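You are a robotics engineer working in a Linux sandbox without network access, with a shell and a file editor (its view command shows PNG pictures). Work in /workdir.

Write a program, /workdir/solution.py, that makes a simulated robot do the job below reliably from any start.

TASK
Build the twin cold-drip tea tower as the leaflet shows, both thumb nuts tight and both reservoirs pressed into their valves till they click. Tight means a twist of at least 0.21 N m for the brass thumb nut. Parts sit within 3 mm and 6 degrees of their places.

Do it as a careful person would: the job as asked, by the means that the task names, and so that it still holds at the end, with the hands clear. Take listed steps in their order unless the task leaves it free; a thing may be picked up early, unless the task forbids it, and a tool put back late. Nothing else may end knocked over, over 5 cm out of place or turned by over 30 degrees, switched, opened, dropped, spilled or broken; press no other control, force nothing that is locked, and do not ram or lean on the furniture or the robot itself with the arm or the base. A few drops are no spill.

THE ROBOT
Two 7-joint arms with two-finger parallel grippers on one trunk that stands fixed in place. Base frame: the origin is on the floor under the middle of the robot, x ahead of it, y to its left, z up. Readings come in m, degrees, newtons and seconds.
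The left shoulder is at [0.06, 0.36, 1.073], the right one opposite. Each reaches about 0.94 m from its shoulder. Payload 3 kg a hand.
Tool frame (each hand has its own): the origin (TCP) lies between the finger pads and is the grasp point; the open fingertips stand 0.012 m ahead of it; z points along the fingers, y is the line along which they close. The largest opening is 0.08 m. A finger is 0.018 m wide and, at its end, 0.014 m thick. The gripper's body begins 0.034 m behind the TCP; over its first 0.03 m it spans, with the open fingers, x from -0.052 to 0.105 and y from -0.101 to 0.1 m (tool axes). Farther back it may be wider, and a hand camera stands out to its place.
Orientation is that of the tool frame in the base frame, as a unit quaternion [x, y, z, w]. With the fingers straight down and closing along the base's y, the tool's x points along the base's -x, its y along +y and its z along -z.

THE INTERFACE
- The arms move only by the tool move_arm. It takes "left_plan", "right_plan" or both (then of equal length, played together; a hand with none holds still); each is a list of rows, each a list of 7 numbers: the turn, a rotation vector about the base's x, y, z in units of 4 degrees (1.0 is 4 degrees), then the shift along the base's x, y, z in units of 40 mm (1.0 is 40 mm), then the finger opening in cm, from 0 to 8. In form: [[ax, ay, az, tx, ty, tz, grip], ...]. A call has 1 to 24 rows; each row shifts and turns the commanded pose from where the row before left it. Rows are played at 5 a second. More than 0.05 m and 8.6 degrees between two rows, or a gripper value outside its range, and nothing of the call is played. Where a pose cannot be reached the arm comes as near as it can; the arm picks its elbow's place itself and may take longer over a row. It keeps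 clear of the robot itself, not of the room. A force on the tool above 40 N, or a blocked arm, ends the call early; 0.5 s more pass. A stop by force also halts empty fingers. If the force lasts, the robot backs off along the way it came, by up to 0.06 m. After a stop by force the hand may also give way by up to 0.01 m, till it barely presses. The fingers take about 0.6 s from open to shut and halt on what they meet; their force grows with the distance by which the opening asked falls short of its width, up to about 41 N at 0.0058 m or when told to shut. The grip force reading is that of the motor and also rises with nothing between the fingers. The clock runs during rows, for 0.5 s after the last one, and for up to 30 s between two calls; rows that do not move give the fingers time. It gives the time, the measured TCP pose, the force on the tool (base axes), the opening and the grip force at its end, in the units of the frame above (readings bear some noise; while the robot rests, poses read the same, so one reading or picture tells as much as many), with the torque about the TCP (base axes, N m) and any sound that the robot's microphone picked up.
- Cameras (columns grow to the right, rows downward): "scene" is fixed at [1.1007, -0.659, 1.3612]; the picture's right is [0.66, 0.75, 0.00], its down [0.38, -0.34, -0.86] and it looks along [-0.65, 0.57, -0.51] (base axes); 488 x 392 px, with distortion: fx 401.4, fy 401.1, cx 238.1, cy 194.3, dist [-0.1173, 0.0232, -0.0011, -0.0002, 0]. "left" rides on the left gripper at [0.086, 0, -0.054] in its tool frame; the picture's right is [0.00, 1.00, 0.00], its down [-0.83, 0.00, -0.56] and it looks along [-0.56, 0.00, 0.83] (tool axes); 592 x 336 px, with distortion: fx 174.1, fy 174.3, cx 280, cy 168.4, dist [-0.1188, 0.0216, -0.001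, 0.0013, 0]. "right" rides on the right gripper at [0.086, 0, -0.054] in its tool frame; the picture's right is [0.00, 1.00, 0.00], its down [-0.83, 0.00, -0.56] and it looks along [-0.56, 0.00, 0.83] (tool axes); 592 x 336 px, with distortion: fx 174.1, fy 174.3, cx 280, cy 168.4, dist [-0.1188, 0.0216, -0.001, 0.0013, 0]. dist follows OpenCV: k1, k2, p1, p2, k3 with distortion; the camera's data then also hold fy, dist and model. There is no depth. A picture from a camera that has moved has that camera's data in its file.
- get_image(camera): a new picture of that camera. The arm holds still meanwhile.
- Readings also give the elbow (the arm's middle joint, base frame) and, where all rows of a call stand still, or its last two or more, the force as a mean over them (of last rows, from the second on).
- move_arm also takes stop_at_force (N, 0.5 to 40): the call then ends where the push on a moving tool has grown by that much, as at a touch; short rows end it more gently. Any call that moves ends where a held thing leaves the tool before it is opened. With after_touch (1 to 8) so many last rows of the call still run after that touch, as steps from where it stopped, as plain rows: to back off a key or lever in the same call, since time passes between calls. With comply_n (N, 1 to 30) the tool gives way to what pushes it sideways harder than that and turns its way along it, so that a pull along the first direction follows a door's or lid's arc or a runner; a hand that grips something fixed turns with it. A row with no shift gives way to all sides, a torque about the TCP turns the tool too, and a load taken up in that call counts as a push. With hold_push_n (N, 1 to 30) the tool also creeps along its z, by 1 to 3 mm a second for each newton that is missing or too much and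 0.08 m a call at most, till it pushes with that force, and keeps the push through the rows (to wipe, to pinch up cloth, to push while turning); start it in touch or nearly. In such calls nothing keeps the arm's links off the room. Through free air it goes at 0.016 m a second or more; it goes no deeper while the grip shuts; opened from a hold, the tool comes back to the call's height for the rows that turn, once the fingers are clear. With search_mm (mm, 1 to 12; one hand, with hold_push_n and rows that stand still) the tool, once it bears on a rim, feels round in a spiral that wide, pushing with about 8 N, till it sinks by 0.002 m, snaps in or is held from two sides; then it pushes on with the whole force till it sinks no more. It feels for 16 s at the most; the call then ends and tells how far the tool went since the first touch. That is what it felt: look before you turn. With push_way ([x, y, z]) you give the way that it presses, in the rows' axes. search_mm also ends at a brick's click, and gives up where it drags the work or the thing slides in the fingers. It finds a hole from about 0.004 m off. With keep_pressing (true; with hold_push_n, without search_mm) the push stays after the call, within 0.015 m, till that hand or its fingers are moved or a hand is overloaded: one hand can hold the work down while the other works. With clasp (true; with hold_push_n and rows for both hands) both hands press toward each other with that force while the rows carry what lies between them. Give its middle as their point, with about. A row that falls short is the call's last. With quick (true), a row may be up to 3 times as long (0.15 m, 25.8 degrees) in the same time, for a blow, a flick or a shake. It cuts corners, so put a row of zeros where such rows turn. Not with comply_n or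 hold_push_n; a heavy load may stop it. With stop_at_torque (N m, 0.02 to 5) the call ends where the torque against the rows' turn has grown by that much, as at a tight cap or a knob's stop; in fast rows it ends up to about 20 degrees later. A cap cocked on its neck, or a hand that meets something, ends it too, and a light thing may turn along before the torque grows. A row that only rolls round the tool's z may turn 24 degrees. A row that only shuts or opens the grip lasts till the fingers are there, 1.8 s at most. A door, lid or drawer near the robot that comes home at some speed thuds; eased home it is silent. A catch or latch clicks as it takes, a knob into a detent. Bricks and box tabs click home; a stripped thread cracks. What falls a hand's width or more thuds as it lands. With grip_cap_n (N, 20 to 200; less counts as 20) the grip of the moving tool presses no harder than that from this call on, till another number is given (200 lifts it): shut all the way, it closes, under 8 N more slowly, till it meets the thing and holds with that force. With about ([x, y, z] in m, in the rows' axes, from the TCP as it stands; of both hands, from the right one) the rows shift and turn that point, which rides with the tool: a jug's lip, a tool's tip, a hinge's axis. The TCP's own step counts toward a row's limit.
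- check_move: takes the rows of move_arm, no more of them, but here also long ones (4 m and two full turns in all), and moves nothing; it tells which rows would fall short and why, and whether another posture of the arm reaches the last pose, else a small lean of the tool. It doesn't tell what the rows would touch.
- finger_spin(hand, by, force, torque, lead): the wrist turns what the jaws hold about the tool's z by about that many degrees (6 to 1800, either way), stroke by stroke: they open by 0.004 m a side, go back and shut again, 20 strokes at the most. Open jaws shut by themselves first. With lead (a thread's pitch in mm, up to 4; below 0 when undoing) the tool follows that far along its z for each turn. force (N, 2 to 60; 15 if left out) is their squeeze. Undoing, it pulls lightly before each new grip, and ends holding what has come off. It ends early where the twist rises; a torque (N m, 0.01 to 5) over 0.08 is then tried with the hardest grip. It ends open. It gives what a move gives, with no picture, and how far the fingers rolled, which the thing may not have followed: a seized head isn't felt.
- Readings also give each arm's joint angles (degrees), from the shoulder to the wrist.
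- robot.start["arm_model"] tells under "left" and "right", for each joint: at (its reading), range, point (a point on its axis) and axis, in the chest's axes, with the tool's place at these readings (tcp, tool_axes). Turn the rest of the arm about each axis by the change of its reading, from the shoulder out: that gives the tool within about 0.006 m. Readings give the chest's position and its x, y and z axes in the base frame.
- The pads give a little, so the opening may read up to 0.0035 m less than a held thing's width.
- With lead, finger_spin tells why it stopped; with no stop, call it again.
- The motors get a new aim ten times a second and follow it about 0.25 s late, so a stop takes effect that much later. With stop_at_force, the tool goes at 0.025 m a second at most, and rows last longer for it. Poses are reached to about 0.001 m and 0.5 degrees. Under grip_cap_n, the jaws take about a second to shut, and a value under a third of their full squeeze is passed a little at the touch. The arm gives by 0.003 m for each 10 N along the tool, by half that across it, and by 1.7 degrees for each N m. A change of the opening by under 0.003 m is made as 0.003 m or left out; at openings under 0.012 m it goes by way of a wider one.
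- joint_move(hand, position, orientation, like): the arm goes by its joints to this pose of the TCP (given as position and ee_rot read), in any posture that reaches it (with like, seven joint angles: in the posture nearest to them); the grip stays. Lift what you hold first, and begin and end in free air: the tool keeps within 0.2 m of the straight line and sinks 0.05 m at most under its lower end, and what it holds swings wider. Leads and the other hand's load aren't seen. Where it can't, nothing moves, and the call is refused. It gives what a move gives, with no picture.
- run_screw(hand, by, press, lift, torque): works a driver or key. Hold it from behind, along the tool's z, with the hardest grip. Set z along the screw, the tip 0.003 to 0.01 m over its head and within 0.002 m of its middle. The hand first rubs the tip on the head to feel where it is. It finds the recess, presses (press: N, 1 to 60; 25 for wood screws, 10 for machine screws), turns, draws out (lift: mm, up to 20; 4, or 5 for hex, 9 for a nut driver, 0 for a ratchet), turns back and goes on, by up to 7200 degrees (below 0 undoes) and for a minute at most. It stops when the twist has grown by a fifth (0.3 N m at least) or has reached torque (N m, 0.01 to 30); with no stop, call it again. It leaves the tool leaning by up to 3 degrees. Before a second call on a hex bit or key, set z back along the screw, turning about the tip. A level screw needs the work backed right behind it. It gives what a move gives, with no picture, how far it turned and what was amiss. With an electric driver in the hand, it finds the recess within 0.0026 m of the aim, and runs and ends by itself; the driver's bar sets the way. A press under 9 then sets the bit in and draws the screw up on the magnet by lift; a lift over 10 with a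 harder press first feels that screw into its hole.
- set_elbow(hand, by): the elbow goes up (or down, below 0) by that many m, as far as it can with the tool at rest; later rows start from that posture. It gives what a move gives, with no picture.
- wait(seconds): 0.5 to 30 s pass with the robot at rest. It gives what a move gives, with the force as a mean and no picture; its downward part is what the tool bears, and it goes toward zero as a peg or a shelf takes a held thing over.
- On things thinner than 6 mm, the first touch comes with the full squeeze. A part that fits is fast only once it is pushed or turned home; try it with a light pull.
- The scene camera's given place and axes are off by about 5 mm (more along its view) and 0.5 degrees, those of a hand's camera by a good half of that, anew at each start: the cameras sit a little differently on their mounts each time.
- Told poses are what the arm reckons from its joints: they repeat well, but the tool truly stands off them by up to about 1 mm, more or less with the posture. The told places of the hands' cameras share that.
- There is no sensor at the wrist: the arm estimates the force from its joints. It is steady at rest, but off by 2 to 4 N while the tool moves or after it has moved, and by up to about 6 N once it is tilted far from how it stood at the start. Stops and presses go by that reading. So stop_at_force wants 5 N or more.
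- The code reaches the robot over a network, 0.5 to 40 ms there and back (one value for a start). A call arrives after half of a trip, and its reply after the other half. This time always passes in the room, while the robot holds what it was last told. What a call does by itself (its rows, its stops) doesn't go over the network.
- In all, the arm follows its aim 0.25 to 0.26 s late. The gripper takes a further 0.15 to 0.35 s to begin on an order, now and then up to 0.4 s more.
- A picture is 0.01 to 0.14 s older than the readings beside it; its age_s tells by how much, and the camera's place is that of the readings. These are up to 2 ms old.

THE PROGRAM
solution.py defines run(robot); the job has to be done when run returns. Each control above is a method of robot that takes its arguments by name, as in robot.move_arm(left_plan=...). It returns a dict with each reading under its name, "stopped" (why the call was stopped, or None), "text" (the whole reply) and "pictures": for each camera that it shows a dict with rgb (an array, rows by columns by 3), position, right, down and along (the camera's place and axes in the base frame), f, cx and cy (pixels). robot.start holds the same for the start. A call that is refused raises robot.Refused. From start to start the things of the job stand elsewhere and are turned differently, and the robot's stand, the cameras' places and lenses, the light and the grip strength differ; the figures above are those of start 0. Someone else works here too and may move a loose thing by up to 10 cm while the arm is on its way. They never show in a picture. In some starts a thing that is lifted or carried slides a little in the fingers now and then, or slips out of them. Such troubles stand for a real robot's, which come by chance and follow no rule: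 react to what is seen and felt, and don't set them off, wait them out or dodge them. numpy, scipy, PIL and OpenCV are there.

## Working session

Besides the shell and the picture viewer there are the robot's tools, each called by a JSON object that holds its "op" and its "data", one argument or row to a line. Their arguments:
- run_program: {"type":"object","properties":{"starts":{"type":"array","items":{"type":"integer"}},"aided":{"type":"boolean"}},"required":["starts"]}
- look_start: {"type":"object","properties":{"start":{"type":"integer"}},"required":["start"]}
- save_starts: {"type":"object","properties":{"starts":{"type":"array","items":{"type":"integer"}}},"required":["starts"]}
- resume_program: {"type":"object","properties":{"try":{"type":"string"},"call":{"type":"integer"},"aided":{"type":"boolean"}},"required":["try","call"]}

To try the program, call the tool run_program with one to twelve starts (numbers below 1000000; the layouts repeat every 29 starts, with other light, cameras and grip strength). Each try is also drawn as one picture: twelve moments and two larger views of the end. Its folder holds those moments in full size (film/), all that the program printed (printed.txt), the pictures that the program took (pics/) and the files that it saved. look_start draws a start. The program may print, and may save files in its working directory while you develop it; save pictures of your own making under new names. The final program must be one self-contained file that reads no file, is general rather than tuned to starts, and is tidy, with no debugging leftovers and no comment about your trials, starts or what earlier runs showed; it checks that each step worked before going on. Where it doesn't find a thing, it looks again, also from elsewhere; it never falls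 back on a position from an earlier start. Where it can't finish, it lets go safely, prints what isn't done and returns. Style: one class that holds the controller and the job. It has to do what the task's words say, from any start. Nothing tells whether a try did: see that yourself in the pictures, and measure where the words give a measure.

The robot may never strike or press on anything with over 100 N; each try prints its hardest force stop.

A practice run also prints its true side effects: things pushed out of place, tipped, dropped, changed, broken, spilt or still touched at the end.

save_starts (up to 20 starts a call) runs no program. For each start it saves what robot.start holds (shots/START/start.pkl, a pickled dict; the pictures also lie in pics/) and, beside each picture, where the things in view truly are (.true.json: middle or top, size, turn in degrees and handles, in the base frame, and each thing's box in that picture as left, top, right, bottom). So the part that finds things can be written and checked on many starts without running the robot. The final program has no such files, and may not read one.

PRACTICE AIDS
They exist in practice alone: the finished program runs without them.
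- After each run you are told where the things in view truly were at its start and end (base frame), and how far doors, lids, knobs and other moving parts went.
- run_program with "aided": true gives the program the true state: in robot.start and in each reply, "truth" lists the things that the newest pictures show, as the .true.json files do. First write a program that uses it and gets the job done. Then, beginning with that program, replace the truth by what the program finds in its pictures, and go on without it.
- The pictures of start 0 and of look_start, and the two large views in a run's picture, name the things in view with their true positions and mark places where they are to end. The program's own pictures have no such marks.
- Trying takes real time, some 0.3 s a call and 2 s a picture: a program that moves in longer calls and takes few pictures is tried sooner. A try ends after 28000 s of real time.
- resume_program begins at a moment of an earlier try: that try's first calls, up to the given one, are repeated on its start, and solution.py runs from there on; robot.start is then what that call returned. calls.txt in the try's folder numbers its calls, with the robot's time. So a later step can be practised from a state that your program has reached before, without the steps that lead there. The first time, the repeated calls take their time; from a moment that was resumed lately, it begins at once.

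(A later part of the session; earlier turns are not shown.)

```bash
cd /workdir; ls; wc -l src/*.py; cat build.py; cat src/a_head.py
```

```text
an.py
build.py
data.py
fit0.py
lib0.py
off.py
pics
runs
shots
solution.py
src
src_v1
start0
t_c2.py
t_cal.py
t_col.py
t_det.py
t_hand.py
t_lay.py
t_leaf.py
t_opt.py
t_plan.py
truth.py
v
vw.py
  221 src/a_head.py
  377 src/b_move.py
  239 src/c_see.py
  288 src/d_job.py
   73 src/z_dev.py
 1198 total
import sys,glob,zlib,base64
src=open('/workdir/src/a_head.py').read()+''.join(open(f).read() for f in sorted(glob.glob('/workdir/src/[b-y]_*.py')))
if sys.argv[1:2]==['final']:
    src=src.rstrip()+'\n\n\ndef run(robot):\n    TeaTower(robot).build()\n'
else:
    st=[a for a in sys.argv[1:] if a.endswith('.pkl')];ex=[a for a in sys.argv[1:] if a.endswith('.py')]
    src+='\nSTATE=%r\n'%(base64.b64encode(zlib.compress(open(st[0],'rb').read())) if st else None)+open('/workdir/src/z_dev.py').read()+''.join(open(e).read() for e in ex)
compile(src,'s','exec');open('/workdir/solution.py','w').write(src)
"""Builds the twin cold-drip tea tower with two arms and their hand cameras.

Parts are found by colour, located by fitting their outlines to the pictures, taken with a grasp that
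keeps the arm clear of everything else, and lowered into place under a force guard.
Lengths are in metres, angles in degrees; a part's own frame has its origin in the middle of its top.
"""
from types import SimpleNamespace as Record

import cv2
import numpy as np
from scipy.spatial.transform import Rotation

TABLE = 0.74
BASE_TOP = 0.766
ROD_TOP = 0.99
ROD_X = 0.112
SEAT_X = 0.042
SAFE_GAP = 0.003
TIGHT_GAP = 0.001
IN_HOLDERS = ("brew glass", "valve", "reservoir")
HANDS = ("left", "right")
PARKED = {"left": np.array([0.47, 0.37, 1.18]), "right": np.array([0.47, -0.43, 1.18])}
UP = np.array([0.0, 0.0, 1.0])
FINGERS_DOWN = np.diag([-1.0, 1.0, -1.0])
CAMERA_AXES = Rotation.from_euler("xyz", [-34.24, 0, 90], degrees=True).as_matrix()
CAMERA_PLACE = np.array([0.0859, 0.0, -0.0543])

# Mean and spread of log brightness, log red/green and log blue/green, all relative to the table.
COLOURS = {
    "table": ((-0.08, 0.01, 0.0), (0.26, 0.045, 0.055)),
    "wood": ((0.18, -0.085, 0.115), (0.15, 0.035, 0.045)),
    "amber": ((-0.36, 0.09, -0.1), (0.16, 0.06, 0.09)),
    "black": ((-1.2, -0.23, 0.42), (0.35, 0.08, 0.10)),
    "grey": ((-0.1, -0.24, 0.42), (0.22, 0.05, 0.06)),
    "white": ((0.38, -0.235, 0.39), (0.14, 0.05, 0.07)),
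    "glass": ((-0.11, -0.11, 0.245), (0.13, 0.04, 0.06)),
    "gold": ((0.1, -0.05, -0.29), (0.4, 0.09, 0.10)),
    "bronze": ((-0.6, 0.24, -0.58), (0.22, 0.09, 0.18)),
    "blue": ((-0.6, -0.4, 0.85), (0.35, 0.25, 0.22)),
}


# Outline elements. shade is +1 where the part is brighter than what lies beyond the edge, -1 where darker.
def ring(z, r, x=0.0, half="all", shade=0):
    return Record(form="ring", at=np.array([x, 0, z]), r=r, half=half, shade=shade)


def flanks(z0, z1, r, x=0.0, shade=0):
    return Record(form="flanks", at=np.array([x, 0, z0]), height=z1 - z0, r=r, shade=shade)


def frame(hx, y0, y1, z0, z1, shade=0):
    corners = np.array([[-hx, y0, z0], [hx, y0, z0], [hx, y1, z1], [-hx, y1, z1]])
    at = corners.mean(0)
    return [Record(form="line", at=at, a=corners[i - 1] - at, b=corners[i] - at, shade=shade) for i in range(4)]


def moved(outline, x, z):
    return [Record(**{**vars(element), "at": element.at + (x, 0, z)}) for element in outline]


# Colour probes: the share of these points at height z that has (or, if not wanted, lacks) the colours.
def disc(colours, z, r0, r1, wanted=True):
    points = np.mgrid[-r1:r1 + 1e-6:0.001, -r1:r1 + 1e-6:0.001].reshape(2, -1).T
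    radius = np.hypot(*points.T)
    return Record(colours=colours, z=z, points=points[(radius >= r0) & (radius <= r1)], wanted=wanted)


def strip(colours, z, x0, x1, y0, y1, wanted=True):
    points = np.mgrid[x0:x1:0.001, y0:y1:0.001].reshape(2, -1).T
    return Record(colours=colours, z=z, points=points, wanted=wanted)


def board(hx, hy):
    return [strip("wood", -0.002, -hx + 0.004, hx - 0.004, -hy + 0.003, hy - 0.003),
            strip("wood", -0.002, -hx, hx, hy + 0.004, hy + 0.012, False),
            strip("wood", -0.002, -hx, hx, -hy - 0.012, -hy - 0.004, False),
            strip("wood", -0.002, hx + 0.004, hx + 0.014, -hy, hy, False),
            strip("wood", -0.002, -hx - 0.014, -hx - 0.004, -hy, hy, False)]


SHEET = 0.307 * np.array([np.sin(np.radians(30)), np.cos(np.radians(30))])

# top: height of a part's top as it is laid out; solids: (radius, depth of top, depth of bottom).
KINDS = {
    "base": Record(
        top=BASE_TOP, yaws=range(-88, 92, 4), probes=board(0.135, 0.055),
        outline=frame(0.135, -0.055, 0.055, 0, 0, 1) + [
            element for side in (-1, 1) for element in (
                flanks(0.005, 0.08, 0.0086, side * ROD_X), flanks(0.095, 0.219, 0.004, side * ROD_X),
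                ring(0, 0.0293, side * SEAT_X, "near"))]),
    "leaflet": Record(
        top=TABLE, yaws=range(-12, 13, 2),
        probes=[strip("white grey", 0, -0.205, 0.205, 0.001, 0.007),
                strip("white grey", 0, -0.205, 0.205, -0.01, -0.002, False)] + [
                    strip("white grey", 0.05, x - 0.006, x + 0.006, 0.02, 0.036, abs(x) < 0.212)
                    for x in (-0.222, -0.204, 0.204, 0.222)],
        outline=frame(0.212, 0.0025, SHEET[0], 0.0043, SHEET[1], 1)),
    "beaker": Record(
        top=0.806, width=0.056, depth=0.01, probes=[disc("glass", -0.045, 0, 0.02), disc("glass", -0.064, 0, 0.024)],
        solids=[(0.028, 0, 0.066)],
        outline=[ring(0, 0.028), ring(0, 0.0255), flanks(-0.062, -0.004, 0.028), ring(-0.066, 0.028, half="near")]),
    "shelf": Record(
        top=0.767, width=0.052, depth=0.003, yaws=range(-88, 92, 4), probes=board(0.13, 0.026), solids=[(0.0, 0, 0.015)],
        outline=frame(0.13, -0.026, 0.026, 0, 0) + [
            ring(0, r, side * x) for side in (-1, 1) for x, r in ((SEAT_X, 0.0119), (ROD_X, 0.0046))]),
    "brew glass": Record(
        top=0.832, width=0.054, depth=0.01, probes=[disc("amber bronze", -0.012, 0, 0.02), disc("amber bronze", -0.04, 0, 0.02),
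                           disc("grey", -0.055, 0.024, 0.04)],
        solids=[(0.027, 0, 0.055), (0.011, 0.055, 0.082)],
        outline=[ring(0, 0.027), ring(0, 0.0242), flanks(-0.052, -0.004, 0.0265), ring(-0.055, 0.026, half="near")]),
    "filter": Record(
        top=0.804, width=0.012, depth=0.001, probes=[disc("white", -0.061, 0.005, 0.019), disc("white", -0.061, 0.027, 0.033, False)],
        solids=[(0.006, 0, 0.014), (0.002, 0.014, 0.061), (0.0225, 0.061, 0.064)],
        outline=[ring(-0.061, 0.0225, half="far", shade=1), ring(-0.063, 0.0225, half="near", shade=1),
                 ring(0, 0.006, half="far"), flanks(-0.013, -0.002, 0.006), ring(-0.014, 0.006, half="near")]),
    "spacer": Record(
        top=0.832, width=0.0174, depth=0.001, probes=[disc("bronze", -0.075, 0, 0.005), disc("bronze", -0.045, 0, 0.005),
                           disc("bronze gold", -0.015, 0, 0.005), disc("bronze", 0.03, 0, 0.005, False)],
        solids=[(0.0087, 0, 0.092)],
        outline=[ring(0, 0.0087), ring(0, 0.0047, shade=-1), flanks(-0.09, -0.003, 0.0087),
                 ring(-0.092, 0.0087, half="near")]),
    "nut": Record(
        top=0.757, width=0.03, depth=0.004, probes=[disc("gold", 0, 0.006, 0.013), disc("gold", 0, 0.019, 0.025, False)],
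        solids=[(0.015, 0, 0.011), (0.009, 0.011, 0.017)],
        outline=[ring(0, 0.015), ring(0, 0.004, shade=-1), ring(-0.011, 0.015, half="near")]),
    "valve": Record(
        top=0.792, width=0.034, depth=0.004, probes=[disc("black", 0, 0, 0.015), disc("black", 0, 0.022, 0.028, False)],
        solids=[(0.017, 0, 0.015), (0.011, 0.015, 0.043)],
        outline=[ring(0, 0.017, half="far"), ring(0, 0.007, shade=-1), flanks(-0.014, -0.001, 0.017),
                 ring(-0.015, 0.017, half="near")]),
    "reservoir": Record(
        top=0.824, width=0.056, depth=0.012, probes=[disc("blue", -0.012, 0, 0.022), disc("blue", -0.05, 0, 0.022)],
        solids=[(0.028, 0, 0.067), (0.0065, 0.067, 0.081)],
        outline=[ring(0, 0.028), ring(0, 0.0252), flanks(-0.063, -0.004, 0.0275), ring(-0.067, 0.027, half="near")]),
    "lid": Record(
        top=0.768, width=0.015, depth=0.003, probes=[disc("wood", -0.014, 0.012, 0.026), disc("wood", -0.014, 0.034, 0.04, False),
                           disc("gold bronze", -0.004, 0, 0.006)],
        solids=[(0.0075, 0, 0.014), (0.029, 0.014, 0.02), (0.024, 0.02, 0.028)],
        outline=[ring(-0.014, 0.029), ring(-0.02, 0.029, half="near"), ring(0, 0.0075, half="far"),
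                 flanks(-0.013, -0.002, 0.0075), ring(-0.014, 0.0075, half="near")]),
}


def turn(vector):
    """The rotation matrix of a rotation vector in radians."""
    return cv2.Rodrigues(np.asarray(vector, float))[0]


def upright(position, yaw=0.0):
    return Record(p=np.array(position, float), R=turn(UP * np.radians(yaw)))


def carried(tool, grip):
    """The pose of a part in the room, given its pose in the tool's frame."""
    return Record(p=tool.p + tool.R @ grip.p, R=tool.R @ grip.R)


def heading(pose):
    return np.degrees(np.arctan2(pose.R[1, 0], pose.R[0, 0]))


def attitude(angles):
    """The tool's axes for a yaw, a tilt about the closing line and a roll, all from fingers down."""
    return Rotation.from_euler("ZYX", angles, degrees=True).as_matrix() @ FINGERS_DOWN


def angles_of(axes, near_yaw):
    yaw, tilt, roll = Rotation.from_matrix(axes @ FINGERS_DOWN).as_euler("ZYX", degrees=True)
    return np.array([near_yaw + (yaw - near_yaw + 180) % 360 - 180, tilt, roll])


def shifts(x, y, z, step, tilt=0):
    """A grid of shifts, and of turns about y by whole degrees, that reaches this far to either side."""
    ranges = [np.arange(-round(r / step), round(r / step) + 1) * step for r in (x, y, z)]
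    return np.stack(np.meshgrid(*ranges, [0], np.radians(np.arange(-tilt, tilt + 1)), [0]), -1).reshape(-1, 6)


def column(centre, top, radius=0.0, half=(0.0, 0.0), yaw=0.0, bottom=0.0, slope=0.0):
    """An upright box with rounded corners, which also serves as a cylinder; its top may rise along its y."""
    return [centre[0], centre[1], np.cos(np.radians(yaw)), np.sin(np.radians(yaw)), *half, radius, top, bottom, slope]


def distances(points, columns, hollow_below=False):
    """Signed distance of each point from each column; unless hollow_below, they reach down to the floor."""
    cx, cy, c, s, hx, hy, radius, top, bottom, slope = np.array(columns, np.float32).T
    x, y, z = np.moveaxis(points.astype(np.float32), -1, 0)[..., None]
    across = c * (y - cy) - s * (x - cx)
    u, v = np.abs(c * (x - cx) + s * (y - cy)) - hx, np.abs(across) - hy
    side = np.hypot(np.maximum(u, 0), np.maximum(v, 0)) + np.minimum(np.maximum(u, v), 0) - radius
    high = (z - top - slope * across) / np.hypot(1, slope)
    if hollow_below:
        high = np.maximum(high, bottom - z)
    return np.hypot(np.maximum(side, 0), np.maximum(high, 0)) + np.minimum(np.maximum(side, high), 0)


def beads(xs, ys, zs, radius):
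    """Spheres (x, y, z, radius) on a grid."""
    return np.stack(np.meshgrid(xs, ys, zs, [radius]), -1).reshape(-1, 4)


# Seats on the tower in the leaflet's order: the part, its places along the tower, the height of its top when
# home, how far above that it meets its hole or rod, how far above it comes to rest, and what it is lined up with.
STEPS = [
    ("beaker", (-SEAT_X, SEAT_X), 0.827, 0.005, 0.0, "base"),
    ("shelf", (0.0,), 0.8665, 0.139, 0.0, "rods"),
    ("brew glass", (-SEAT_X, SEAT_X), 0.923, 0.026, 0.0, "shelf"),
    ("filter", (-SEAT_X, SEAT_X), 0.936, 0.051, 0.0, "brew glass"),
    ("spacer", (-ROD_X, ROD_X), 0.959, 0.124, 0.0, "rod"),
    ("shelf", (0.0,), 0.9735, 0.032, 0.0, "rods"),
    ("nut", (-ROD_X, ROD_X), 0.9905, 0.017, 0.009, "rod"),
    ("valve", (-SEAT_X, SEAT_X), 0.9885, 0.028, 0.0, "shelf"),
    ("reservoir", (-SEAT_X, SEAT_X), 1.0555, 0.014, 0.007, "valve"),
    ("lid", (-SEAT_X, SEAT_X), 1.0755, 0.008, 0.0, "reservoir"),
]


class Setback(Exception):
    """A step did not work; the message says what was seen or felt."""
```

```bash
cd /workdir; cat src/b_move.py
```

```text
class TeaTower:
    def __init__(self, robot):
        self.robot = robot
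        self.reading = robot.start
        self.arms = {hand: self.make_arm(hand, side) for hand, side in zip(HANDS, (1, -1))}
        self.tower = None
        self.leaflet = None
        self.loose = []
        self.holders = []
        self.holes = []
        self.work_area = None
        self.seats = [Record(kind=kind, step=step, x=x, top=top, entry=entry, short=short, guide=guide, filled=False)
                      for step, (kind, places, top, entry, short, guide) in enumerate(STEPS) for x in places]

    def make_arm(self, hand, side):
        arm = Record(hand=hand, side=side, held=None, parked=False, offsets=[], level=0.0,
                     shoulder=self.reading["chest position"] + np.array(self.reading["arm_model"][hand]["point"][1]),
                     p=np.array(self.reading[hand + "_position"]), opening=0.08,
                     angles=angles_of(Rotation.from_quat(self.reading[hand + "_ee_rot"]).as_matrix(), 0),
                     mount=Record(p=CAMERA_PLACE.copy(), R=CAMERA_AXES.copy()))
        across, levels = np.linspace(-0.092, 0.092, 19), np.linspace(-0.1, -0.044, 6)
        shell = np.vstack([beads([-1, 1], across, levels, 0.01), beads([0], across, levels[-1:], 0.01),
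                           beads([0], across[[0, -1]], levels[:-1], 0.01)])
        middle, back = 1 - np.abs(shell[:, 1]) / 0.092, np.minimum((-0.034 - shell[:, 2]) / 0.055, 1)
        shell[:, 0] *= 0.009 + 0.003 * middle + (0.005 + 0.006 * middle) * back
        around = np.arange(20) * np.pi / 10
        arm.body = np.vstack([
            shell,
            beads([-0.048, -0.04], np.linspace(-0.012, 0.012, 5), np.linspace(-0.076, -0.044, 5), 0.005),
            [[0.092, 0, -0.064, 0.021]], np.linspace([0.03, 0, -0.1, 0.008], [0.08, 0, -0.07, 0.008], 6),
            [[0.035 * np.cos(a), 0.035 * np.sin(a), z, 0.011] for a in around for z in (-0.116, -0.135, -0.155)],
            beads([-0.004, 0.004], [-0.08, -0.065, -0.05, 0.05, 0.065, 0.08], [-0.127], 0.021)])
        return arm

    # ------------------------------------------------------------------ moving

    def rows(self, arm, position=None, angles=None, step=0.045):
        """The rows of a straight move from where the arm was last sent."""
        position = arm.p if position is None else np.array(position, float)
        angles = arm.angles if angles is None else np.array(angles, float)
        count = int(max(1, np.ceil(np.linalg.norm(position - arm.p) / step),
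                        np.ceil(np.linalg.norm(angles - arm.angles) / 8)))
        axes = attitude(np.linspace(arm.angles, angles, count + 1))
        turns = Rotation.from_matrix(axes[1:] @ axes[:-1].transpose(0, 2, 1)).as_rotvec(degrees=True)
        shift = (position - arm.p) / count
        arm.p, arm.angles = position, angles
        return [[*map(float, np.r_[vector / 4, shift / 0.04]), 100 * arm.opening] for vector in turns]

    def play(self, plans, rest=0, **options):
        """Plays each hand's rows, then rest rows that stand still. Returns why it was stopped, or None."""
        length = max(map(len, plans.values())) + rest
        for first in range(0, length, 24):
            chunk = {hand + "_plan": (rows + [[0.0] * 6 + [100 * self.arms[hand].opening]] * length)[
                first:min(first + 24, length)] for hand, rows in plans.items()}
            self.reading = self.robot.move_arm(**chunk, **options)
            if self.reading["stopped"]:
                for hand in plans:
                    self.resync(self.arms[hand])
                return self.reading["stopped"]
        return None

    def told_position(self, arm):
        return np.array(self.reading[arm.hand + "_position"]) - (np.mean(arm.offsets, 0) if arm.offsets else 0)

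    def resync(self, arm):
        """Takes over the measured pose where it differs from the expected one by more than its noise."""
        position = self.told_position(arm)
        angles = angles_of(Rotation.from_quat(self.reading[arm.hand + "_ee_rot"]).as_matrix(), arm.angles[0])
        arm.p = position if np.linalg.norm((position - arm.p)[:2]) > 0.003 else np.r_[arm.p[:2], position[2]]
        if np.abs(angles - arm.angles).max() > 2:
            arm.angles = angles

    def go(self, arm, position=None, angles=None, step=0.045, rest=0):
        """A straight move through free air."""
        stopped = self.play({arm.hand: self.rows(arm, position, angles, step)}, rest)
        if stopped:
            raise Setback(f"the {arm.hand} arm was stopped: {stopped}")

    def set_fingers(self, arm, opening):
        arm.opening = float(np.clip(opening, 0, 0.08))
        self.play({arm.hand: []}, 3)
        return self.reading[arm.hand + "_grip_width"]

    def look(self, arm):
        """A picture from the resting arm; it also tells exactly where the tool stands."""
        picture = self.robot.get_image(camera=arm.hand)["pictures"][arm.hand]
        view = self.make_view(arm.hand, picture, self.reading[arm.hand + "_grip_width"])
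        arm.offsets.append(self.reading[arm.hand + "_position"] - view.p)
        arm.p, arm.angles = view.p.copy(), angles_of(view.R, arm.angles[0])
        if arm.held:
            view.load = self.solids_of(arm.held.kind, carried(view, arm.held.grip))
        return view

    def travel_height(self, arm, angles):
        """The height of the tool at which it and its load pass over everything."""
        axes = attitude(angles)
        spheres = self.hand_spheres(arm, 0.08)
        hang = (spheres[:, 3] - spheres[:, :3] @ axes[2]).max()
        if arm.held:
            hang = max(hang, KINDS[arm.held.kind].solids[-1][2] - arm.held.grip.p @ axes[2])
        return max([ROD_TOP + 0.01] + [seat.top for seat in self.seats if seat.filled]) + 0.025 + hang

    def within_reach(self, arm, position, angles):
        """This position, drawn toward the shoulder as far as the arm needs."""
        position, axes = np.array(position, float), attitude(angles)
        while self.wrist(arm, position, axes).stretch > 0.7145:
            position[:2] += 0.005 * (arm.shoulder - position)[:2]
        return position

    def vertical_rows(self, arm, place, top, angles, step=0.045):
        """Rows up or down the vertical through place, bent inward where it leaves the arm's reach."""
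        heights = np.linspace(arm.p[2], top, int(abs(top - arm.p[2]) / step) + 2)[1:]
        return [row for z in heights for row in self.rows(arm, self.within_reach(arm, [*place[:2], z], angles), angles)]

    def travel(self, arm, position, angles, rest=3):
        """Goes to a pose from above, by way of a height that clears everything."""
        other = self.arms[HANDS[arm.hand == "left"]]
        if not other.parked:
            self.park(other)
        arm.parked = False
        height = max(self.travel_height(arm, arm.angles), self.travel_height(arm, angles))
        self.rise(arm, height)
        start, above = (arm.p, arm.angles), np.r_[position[:2], max(height, position[2])]
        count = int(max(np.linalg.norm(above - arm.p) / 0.04, np.linalg.norm(angles - arm.angles) / 7.8)) + 1
        rows = []
        for place, turned in zip(np.linspace(start[0], above, count + 1)[1:],
                                 np.linspace(start[1], angles, count + 1)[1:]):
            rows += self.rows(arm, self.within_reach(arm, place, turned), turned)
        descent = above[2] - position[2] > 0.001
        self.check(arm, self.play({arm.hand: rows}, 0 if descent else rest))
        if descent:
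            self.raise_elbow(arm)
            self.check(arm, self.play({arm.hand: self.vertical_rows(arm, position, position[2], angles, 0.035)}, rest))

    @staticmethod
    def check(arm, stopped):
        if stopped:
            raise Setback(f"the {arm.hand} arm was stopped: {stopped}")

    def rise(self, arm, height):
        if arm.p[2] < height - 0.003:
            self.check(arm, self.play({arm.hand: self.vertical_rows(arm, arm.p, height, arm.angles, 0.04)}))

    def raise_elbow(self, arm):
        """Brings an elbow that has wandered sideways back to the top, where the planner expects it."""
        expected = self.wrist(arm, arm.p, attitude(arm.angles)).elbow
        if np.linalg.norm(self.reading[arm.hand + "_elbow"] - expected) > 0.06:
            self.reading = self.robot.set_elbow(hand=arm.hand, by=0.1)

    def park(self, arm):
        self.rise(arm, self.travel_height(arm, arm.angles))
        self.go(arm, PARKED[arm.hand], (0, 0, 0))
        arm.parked = True

    # ------------------------------------------------------------------ keeping clear

    @staticmethod
    def wrist(arm, position, axes):
        """Where the wrist and the elbow stand for a tool pose, with the elbow up."""
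        down = axes[:, 2]
        forearm = outward = (position - 0.207 * down - arm.shoulder) * (1, 1, 0)
        for _ in range(3):
            out = forearm + 0.8 * outward / np.linalg.norm(outward)
            out = out - down * (out @ down)
            out /= np.linalg.norm(out)
            centre = position - 0.207 * down - 0.088 * out
            stretch = np.linalg.norm(centre - arm.shoulder)
            line = (centre - arm.shoulder) / stretch
            lift = (UP - line * line[2]) / np.hypot(*line[:2])
            bend = np.arccos(min(1.0, (stretch ** 2 + 0.3928 ** 2 - 0.3266 ** 2) / (2 * stretch * 0.3928)))
            forearm = line * np.cos(bend + 0.2116) - lift * np.sin(bend + 0.2116)
        return Record(centre=centre, out=out, left=np.cross(out, down), forearm=forearm, stretch=stretch,
                      elbow=centre - 0.3928 * (line * np.cos(bend) - lift * np.sin(bend)))

    @staticmethod
    def hand_spheres(arm, opening):
        fingers = [beads([-0.005, 0.005], side * (opening / 2 + np.array(ys)), zs, 0.005) for side in (-1, 1)
                   for ys, zs in (((0.005, 0.011), (0.007, -0.002)), ((0.016,), (-0.011,)), ((0.022,), (-0.02, -0.03)))]
        return np.vstack([arm.body] + fingers)

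    def solids_of(self, kind, pose):
        half = (0.13, 0.026) if kind == "shelf" else (0.0, 0.0)
        return [column(pose.p, pose.p[2] - top, radius, half, heading(pose), pose.p[2] - bottom)
                for radius, top, bottom in KINDS[kind].solids]

    def seat_pose(self, seat):
        place = self.tower.p + self.tower.R[:, 0] * seat.x
        return upright([*place[:2], seat.top], heading(self.tower))

    def tower_solids(self, without=()):
        """The tower as built so far, but for the parts in these seats."""
        solids = [column(self.tower.p, BASE_TOP - 0.001, 0, (0.135, 0.055), heading(self.tower))]
        for side in (-1, 1):
            rod = self.tower.p + self.tower.R[:, 0] * side * ROD_X
            solids += [column(rod, ROD_TOP, 0.004), column(rod, 0.851, 0.0086)]
        return solids + [solid for seat in self.seats if seat.filled and all(seat is not other for other in without)
                         for solid in self.solids_of(seat.kind, self.seat_pose(seat))]

    def loose_solids(self, *without):
        return [solid for part in self.loose if all(part is not other for other in without)
                for solid in self.solids_of(part.kind, part.pose)]

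    def obstacles(self, *without):
        foot, behind, yaw = self.leaflet.p, self.leaflet.R[:, 1], heading(self.leaflet)
        sheet = column(foot, TABLE, 0, (0.22, SHEET[0]), yaw, slope=SHEET[1] / SHEET[0])
        wall = column(foot + behind * 0.72, 2.0, 0, (1.0, 0.5), yaw)
        return [sheet, wall] + self.tower_solids() + self.loose_solids(*without) + self.holders

    def strain(self, arm, position, angles, opening, obstacles, own):
        """A cost for the tool standing here, and the least clearance; own is the part between the fingers."""
        axes = attitude(angles)
        wrist = self.wrist(arm, position, axes)
        bearing = np.degrees(np.arctan2(*(position - arm.shoulder)[1::-1]))
        spin = np.degrees(np.arctan2(axes[:, 1] @ wrist.out, axes[:, 1] @ wrist.left))
        spin = arm.side * (angles[0] - bearing + (bearing - spin - angles[0] + 180) % 360 - 180)
        crossing = PARKED[HANDS[arm.hand == "left"]] - position
        skew = abs(wrist.forearm @ wrist.left)
        if (wrist.stretch > 0.714 or wrist.forearm @ wrist.out < -0.3 or skew > 0.35 or not -190 <= spin <= 98
                or np.hypot(*crossing[:2]) < 0.3 or -arm.side * crossing[1] < 0.16):
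            return np.inf, -np.inf
        hand = self.hand_spheres(arm, opening)
        links = np.array([(0, 0, -0.012, 0.058), (0, 0, 0.04, 0.058), (0, 0, 0.082, 0.06), (0.045, 0, 0, 0.057),
                          (0, 0.05, 0.085, 0.055), (0, 0.1, 0.075, 0.052), (0, 0.15, 0.05, 0.055)]
                         + [(0, back, 0, 0.063) for back in np.arange(0.08, 0.4, 0.04)])
        centres = np.vstack([hand[:, :3] @ axes.T + position,
                             wrist.centre + links[:, :3] @ [wrist.out, -wrist.forearm, wrist.left]])
        radii = np.r_[hand[:, 3], links[:, 3]][:, None]
        body = len(arm.body)
        centres[body:len(hand), 2] += 0.002
        gaps = np.r_[(distances(centres, obstacles) - radii).min(0),
                     (distances(centres[:body], own + [column(position, TABLE, 1.0)]) - radii[:body]).min(0)]
        cost = (np.maximum(0.02 - gaps, 0) ** 2 / 0.02 + 8 * np.maximum(0.004 - gaps, 0)).sum()
        cost += 15 * max(0, wrist.stretch - 0.68) ** 2 + 0.02 * skew + 3e-5 * max(0, abs(spin + 46) - 100)
        return cost, gaps.min()

    @staticmethod
    def tool_pose(kind, pose, grasp, yaw, taking=False):
        """Where the tool stands to hold the part in this pose; only to take it, it may stand aside."""
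        angles = np.array([yaw, grasp.tilt, grasp.roll], float)
        tilt = np.radians(abs(grasp.tilt))
        depth = grasp.depth - 0.009 * (np.cos(tilt) + np.sin(tilt) - 1)
        pad = pose.p + upright(UP, yaw).R @ [grasp.along, taking * grasp.aside, -depth]
        return pad - 0.003 * attitude(angles)[:, 2], angles

    def best_yaw(self, arm, kind, pose, grasp, obstacles, taking):
        """The least strained way to stand at a part with this grasp, as (cost, clearance, yaw)."""
        def attempt(yaw):
            cost, gap = self.strain(arm, *self.tool_pose(kind, pose, grasp, yaw, taking), opening, obstacles, own)
            return cost + 1e-5 * abs(yaw - bearing), gap, yaw

        opening, own = grasp.opening if taking else KINDS[kind].width + 0.01, self.solids_of(kind, pose)
        bearing = np.degrees(np.arctan2(*(pose.p - arm.shoulder)[1::-1]))
        yaws = heading(pose) + np.arange(-360, 361, 180) if kind == "shelf" else bearing + np.arange(-204, 205, 12)
        best = min(map(attempt, yaws[np.abs(arm.side * (yaws - bearing) + 46) < 155]), default=(np.inf, -np.inf, 0.0))
        if kind != "shelf" and best[0] < np.inf:
            best = min(best, *map(attempt, best[2] + np.array([-8, -4, 4, 8])))
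        return best

    @staticmethod
    def grasps(kind, fine):
        """The ways to hold a part, the plainest first; fine adds steps between them and shallower grips."""
        model, shelf = KINDS[kind], kind == "shelf"
        tilts = range(-30, 31, 5 if fine else 10) if shelf else range(-52, 53, 4) if fine else range(-40, 41, 8)
        alongs = np.arange(-0.095, 0.1, 0.01) if shelf else (-0.004, 0.0, 0.004) if fine else (0.0,)
        depths = (model.depth, 0.003) if fine and model.depth > 0.005 else (model.depth,)
        dodges = [(0.0, 0)] + [(side * aside, -side * roll) for side in (-1, 1) if shelf
                               for aside, roll in ((0, 4), (0.005, 4), (0.005, 8), (0.011, 8), (0.011, 12))]
        found = [Record(tilt=tilt, along=along, aside=aside, roll=roll, depth=depth,
                        opening=min(0.08, model.width + (0.012 + 2 * abs(aside) if shelf else 0.02)),
                        cost=3e-4 * abs(tilt) + 0.08 * abs(along) + 0.5 * abs(aside) + 1.5e-3 * abs(roll) - depth)
                 for tilt in tilts for along in alongs for depth in depths for aside, roll in dodges]
        return sorted(found, key=lambda grasp: grasp.cost)

    def plan(self, parts, goals, fine=False):
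        """Chooses which of the parts goes to which goal pose, with which arm and grasp; gap is the least clearance."""
        kind, best = parts[0].kind, Record(cost=np.inf, gap=-np.inf)
        for part in parts:
            obstacles, puts = np.float32(self.obstacles(part)), {}
            for grasp in self.grasps(kind, fine):
                for arm in self.arms.values():
                    cost = grasp.cost + 0.002 * arm.parked
                    if cost >= best.cost:
                        continue
                    take = self.best_yaw(arm, kind, part.pose, grasp, obstacles, True)
                    if cost + take[0] >= best.cost:
                        continue
                    key = (arm.hand, grasp.tilt, grasp.along, grasp.roll, grasp.depth)
                    if key not in puts:
                        puts[key] = min(self.best_yaw(arm, kind, goal, grasp, obstacles, False) + (number,)
                                        for number, goal in enumerate(goals))
                    put = puts[key]
                    if cost + take[0] + put[0] < best.cost:
                        best = Record(cost=cost + take[0] + put[0], gap=min(take[1], put[1]), part=part, arm=arm,
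                                      grasp=grasp, take_yaw=take[2], put_yaw=put[2], goal=put[3], spot=None)
        return self.plan(parts, goals, True) if best.gap < TIGHT_GAP and not fine else best

    def outlook(self, part):
        """The clearance with which the part can be fitted when its turn comes."""
        loose, seats = self.loose, self.seats
        step = min(seat.step for seat in seats if seat.kind == part.kind and not seat.filled)
        later = {seat.kind for seat in seats if seat.step > step}
        self.loose = [other for other in loose if other.kind in later]
        self.seats = [Record(**{**vars(seat), "filled": seat.filled or seat.step < step}) for seat in seats]
        plan = self.plan([part], [self.seat_pose(seat) for seat in seats if seat.step == step])
        self.loose, self.seats = loose, seats
        return plan.gap

    def room_to_take(self, part, without=None):
        """The best clearance with which the part can be taken now, if the part without were gone."""
        obstacles = np.float32(self.obstacles(part, without))
        return max(self.best_yaw(arm, part.kind, part.pose, grasp, obstacles, True)[1]
                   for grasp in self.grasps(part.kind, True) for arm in self.arms.values())

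    def free_spots(self, part):
        """Where the part can be set down: a roomy place on the table, or an empty holder that takes its neck."""
        if part.kind in IN_HOLDERS:
            rest = KINDS[part.kind].solids[0][2]
            return [upright(hole + rest * UP) for hole in self.holes
                    if all(np.hypot(*(other.pose.p - hole)[:2]) > 0.05 for other in self.loose)]
        grid = np.mgrid[0.3:0.8:0.02, -0.24:0.3:0.02, TABLE:TABLE + 1].T.reshape(-1, 3)
        inside = [cv2.pointPolygonTest(self.work_area, (x, y), True) >= -0.01 for x, y, _ in grid]
        ends = np.linspace(-0.11, 0.11, 5) if part.kind == "shelf" else [0.0]
        room = np.min([distances(grid + [x, 0, 0.001], self.obstacles()).min(1) for x in ends], 0)
        spots = []
        for cell in np.argsort(-room):
            if inside[cell] and room[cell] > 0.04 and all(np.hypot(*(grid[cell] - s.p)[:2]) > 0.06 for s in spots):
                spots.append(upright([*grid[cell, :2], TABLE + KINDS[part.kind].solids[-1][2]]))
        return spots[:5]

    def neighbours(self, part, reach):
        return [other for other in self.loose if np.hypot(*(other.pose.p - part.pose.p)[:2]) < reach]

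    def plan_detour(self, part, sake):
        """A plan that moves the part to a spot where it is easy to take and in nobody's way, or None.

        The part sake is the one that needs the room.
        """
        home = part.pose
        for spot in self.free_spots(part) if part.detours < 2 else []:
            plan = self.plan([part], [spot])
            part.pose = plan.spot = spot
            good = (plan.gap > TIGHT_GAP and (sake is part or self.room_to_take(sake) > TIGHT_GAP)
                    and all(self.outlook(other) > TIGHT_GAP for other in self.neighbours(part, 0.13)))
            part.pose = home
            if good:
                return plan
        return None

    def plan_relief(self, part):
        """A plan that brings the part out of its tight place or moves a neighbour out of the way, or None."""
        if self.room_to_take(part) > TIGHT_GAP:
            return None if part.kind in IN_HOLDERS else self.plan_detour(part, part)
        for other in self.neighbours(part, 0.16):
            if other is not part and self.room_to_take(part, other) > SAFE_GAP:
                detour = self.plan_detour(other, part)
                if detour:
                    return detour
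        return None

    def next_plan(self, seats):
        """What to take next: a part for one of these seats, or first one that must come out of a tight place."""
        parts = [part for part in self.loose if part.kind == seats[0].kind]
        plan = self.plan(parts, [self.seat_pose(seat) for seat in seats])
        awkward = parts if plan.gap < TIGHT_GAP else []
        for part in self.loose:
            if part.kind not in IN_HOLDERS + ("shelf", seats[0].kind) and part.weighed < seats[0].step:
                awkward = awkward + [part] * int(self.outlook(part) < TIGHT_GAP)
                part.weighed = seats[0].step if awkward and awkward[-1] is part else len(STEPS)
        for part in awkward:
            relief = self.plan_relief(part)
            if relief:
                for other in awkward:
                    other.weighed = -1
                return relief
        if plan.gap < -0.002:
            raise Setback(f"no {seats[0].kind} can be reached")
        return plan
```

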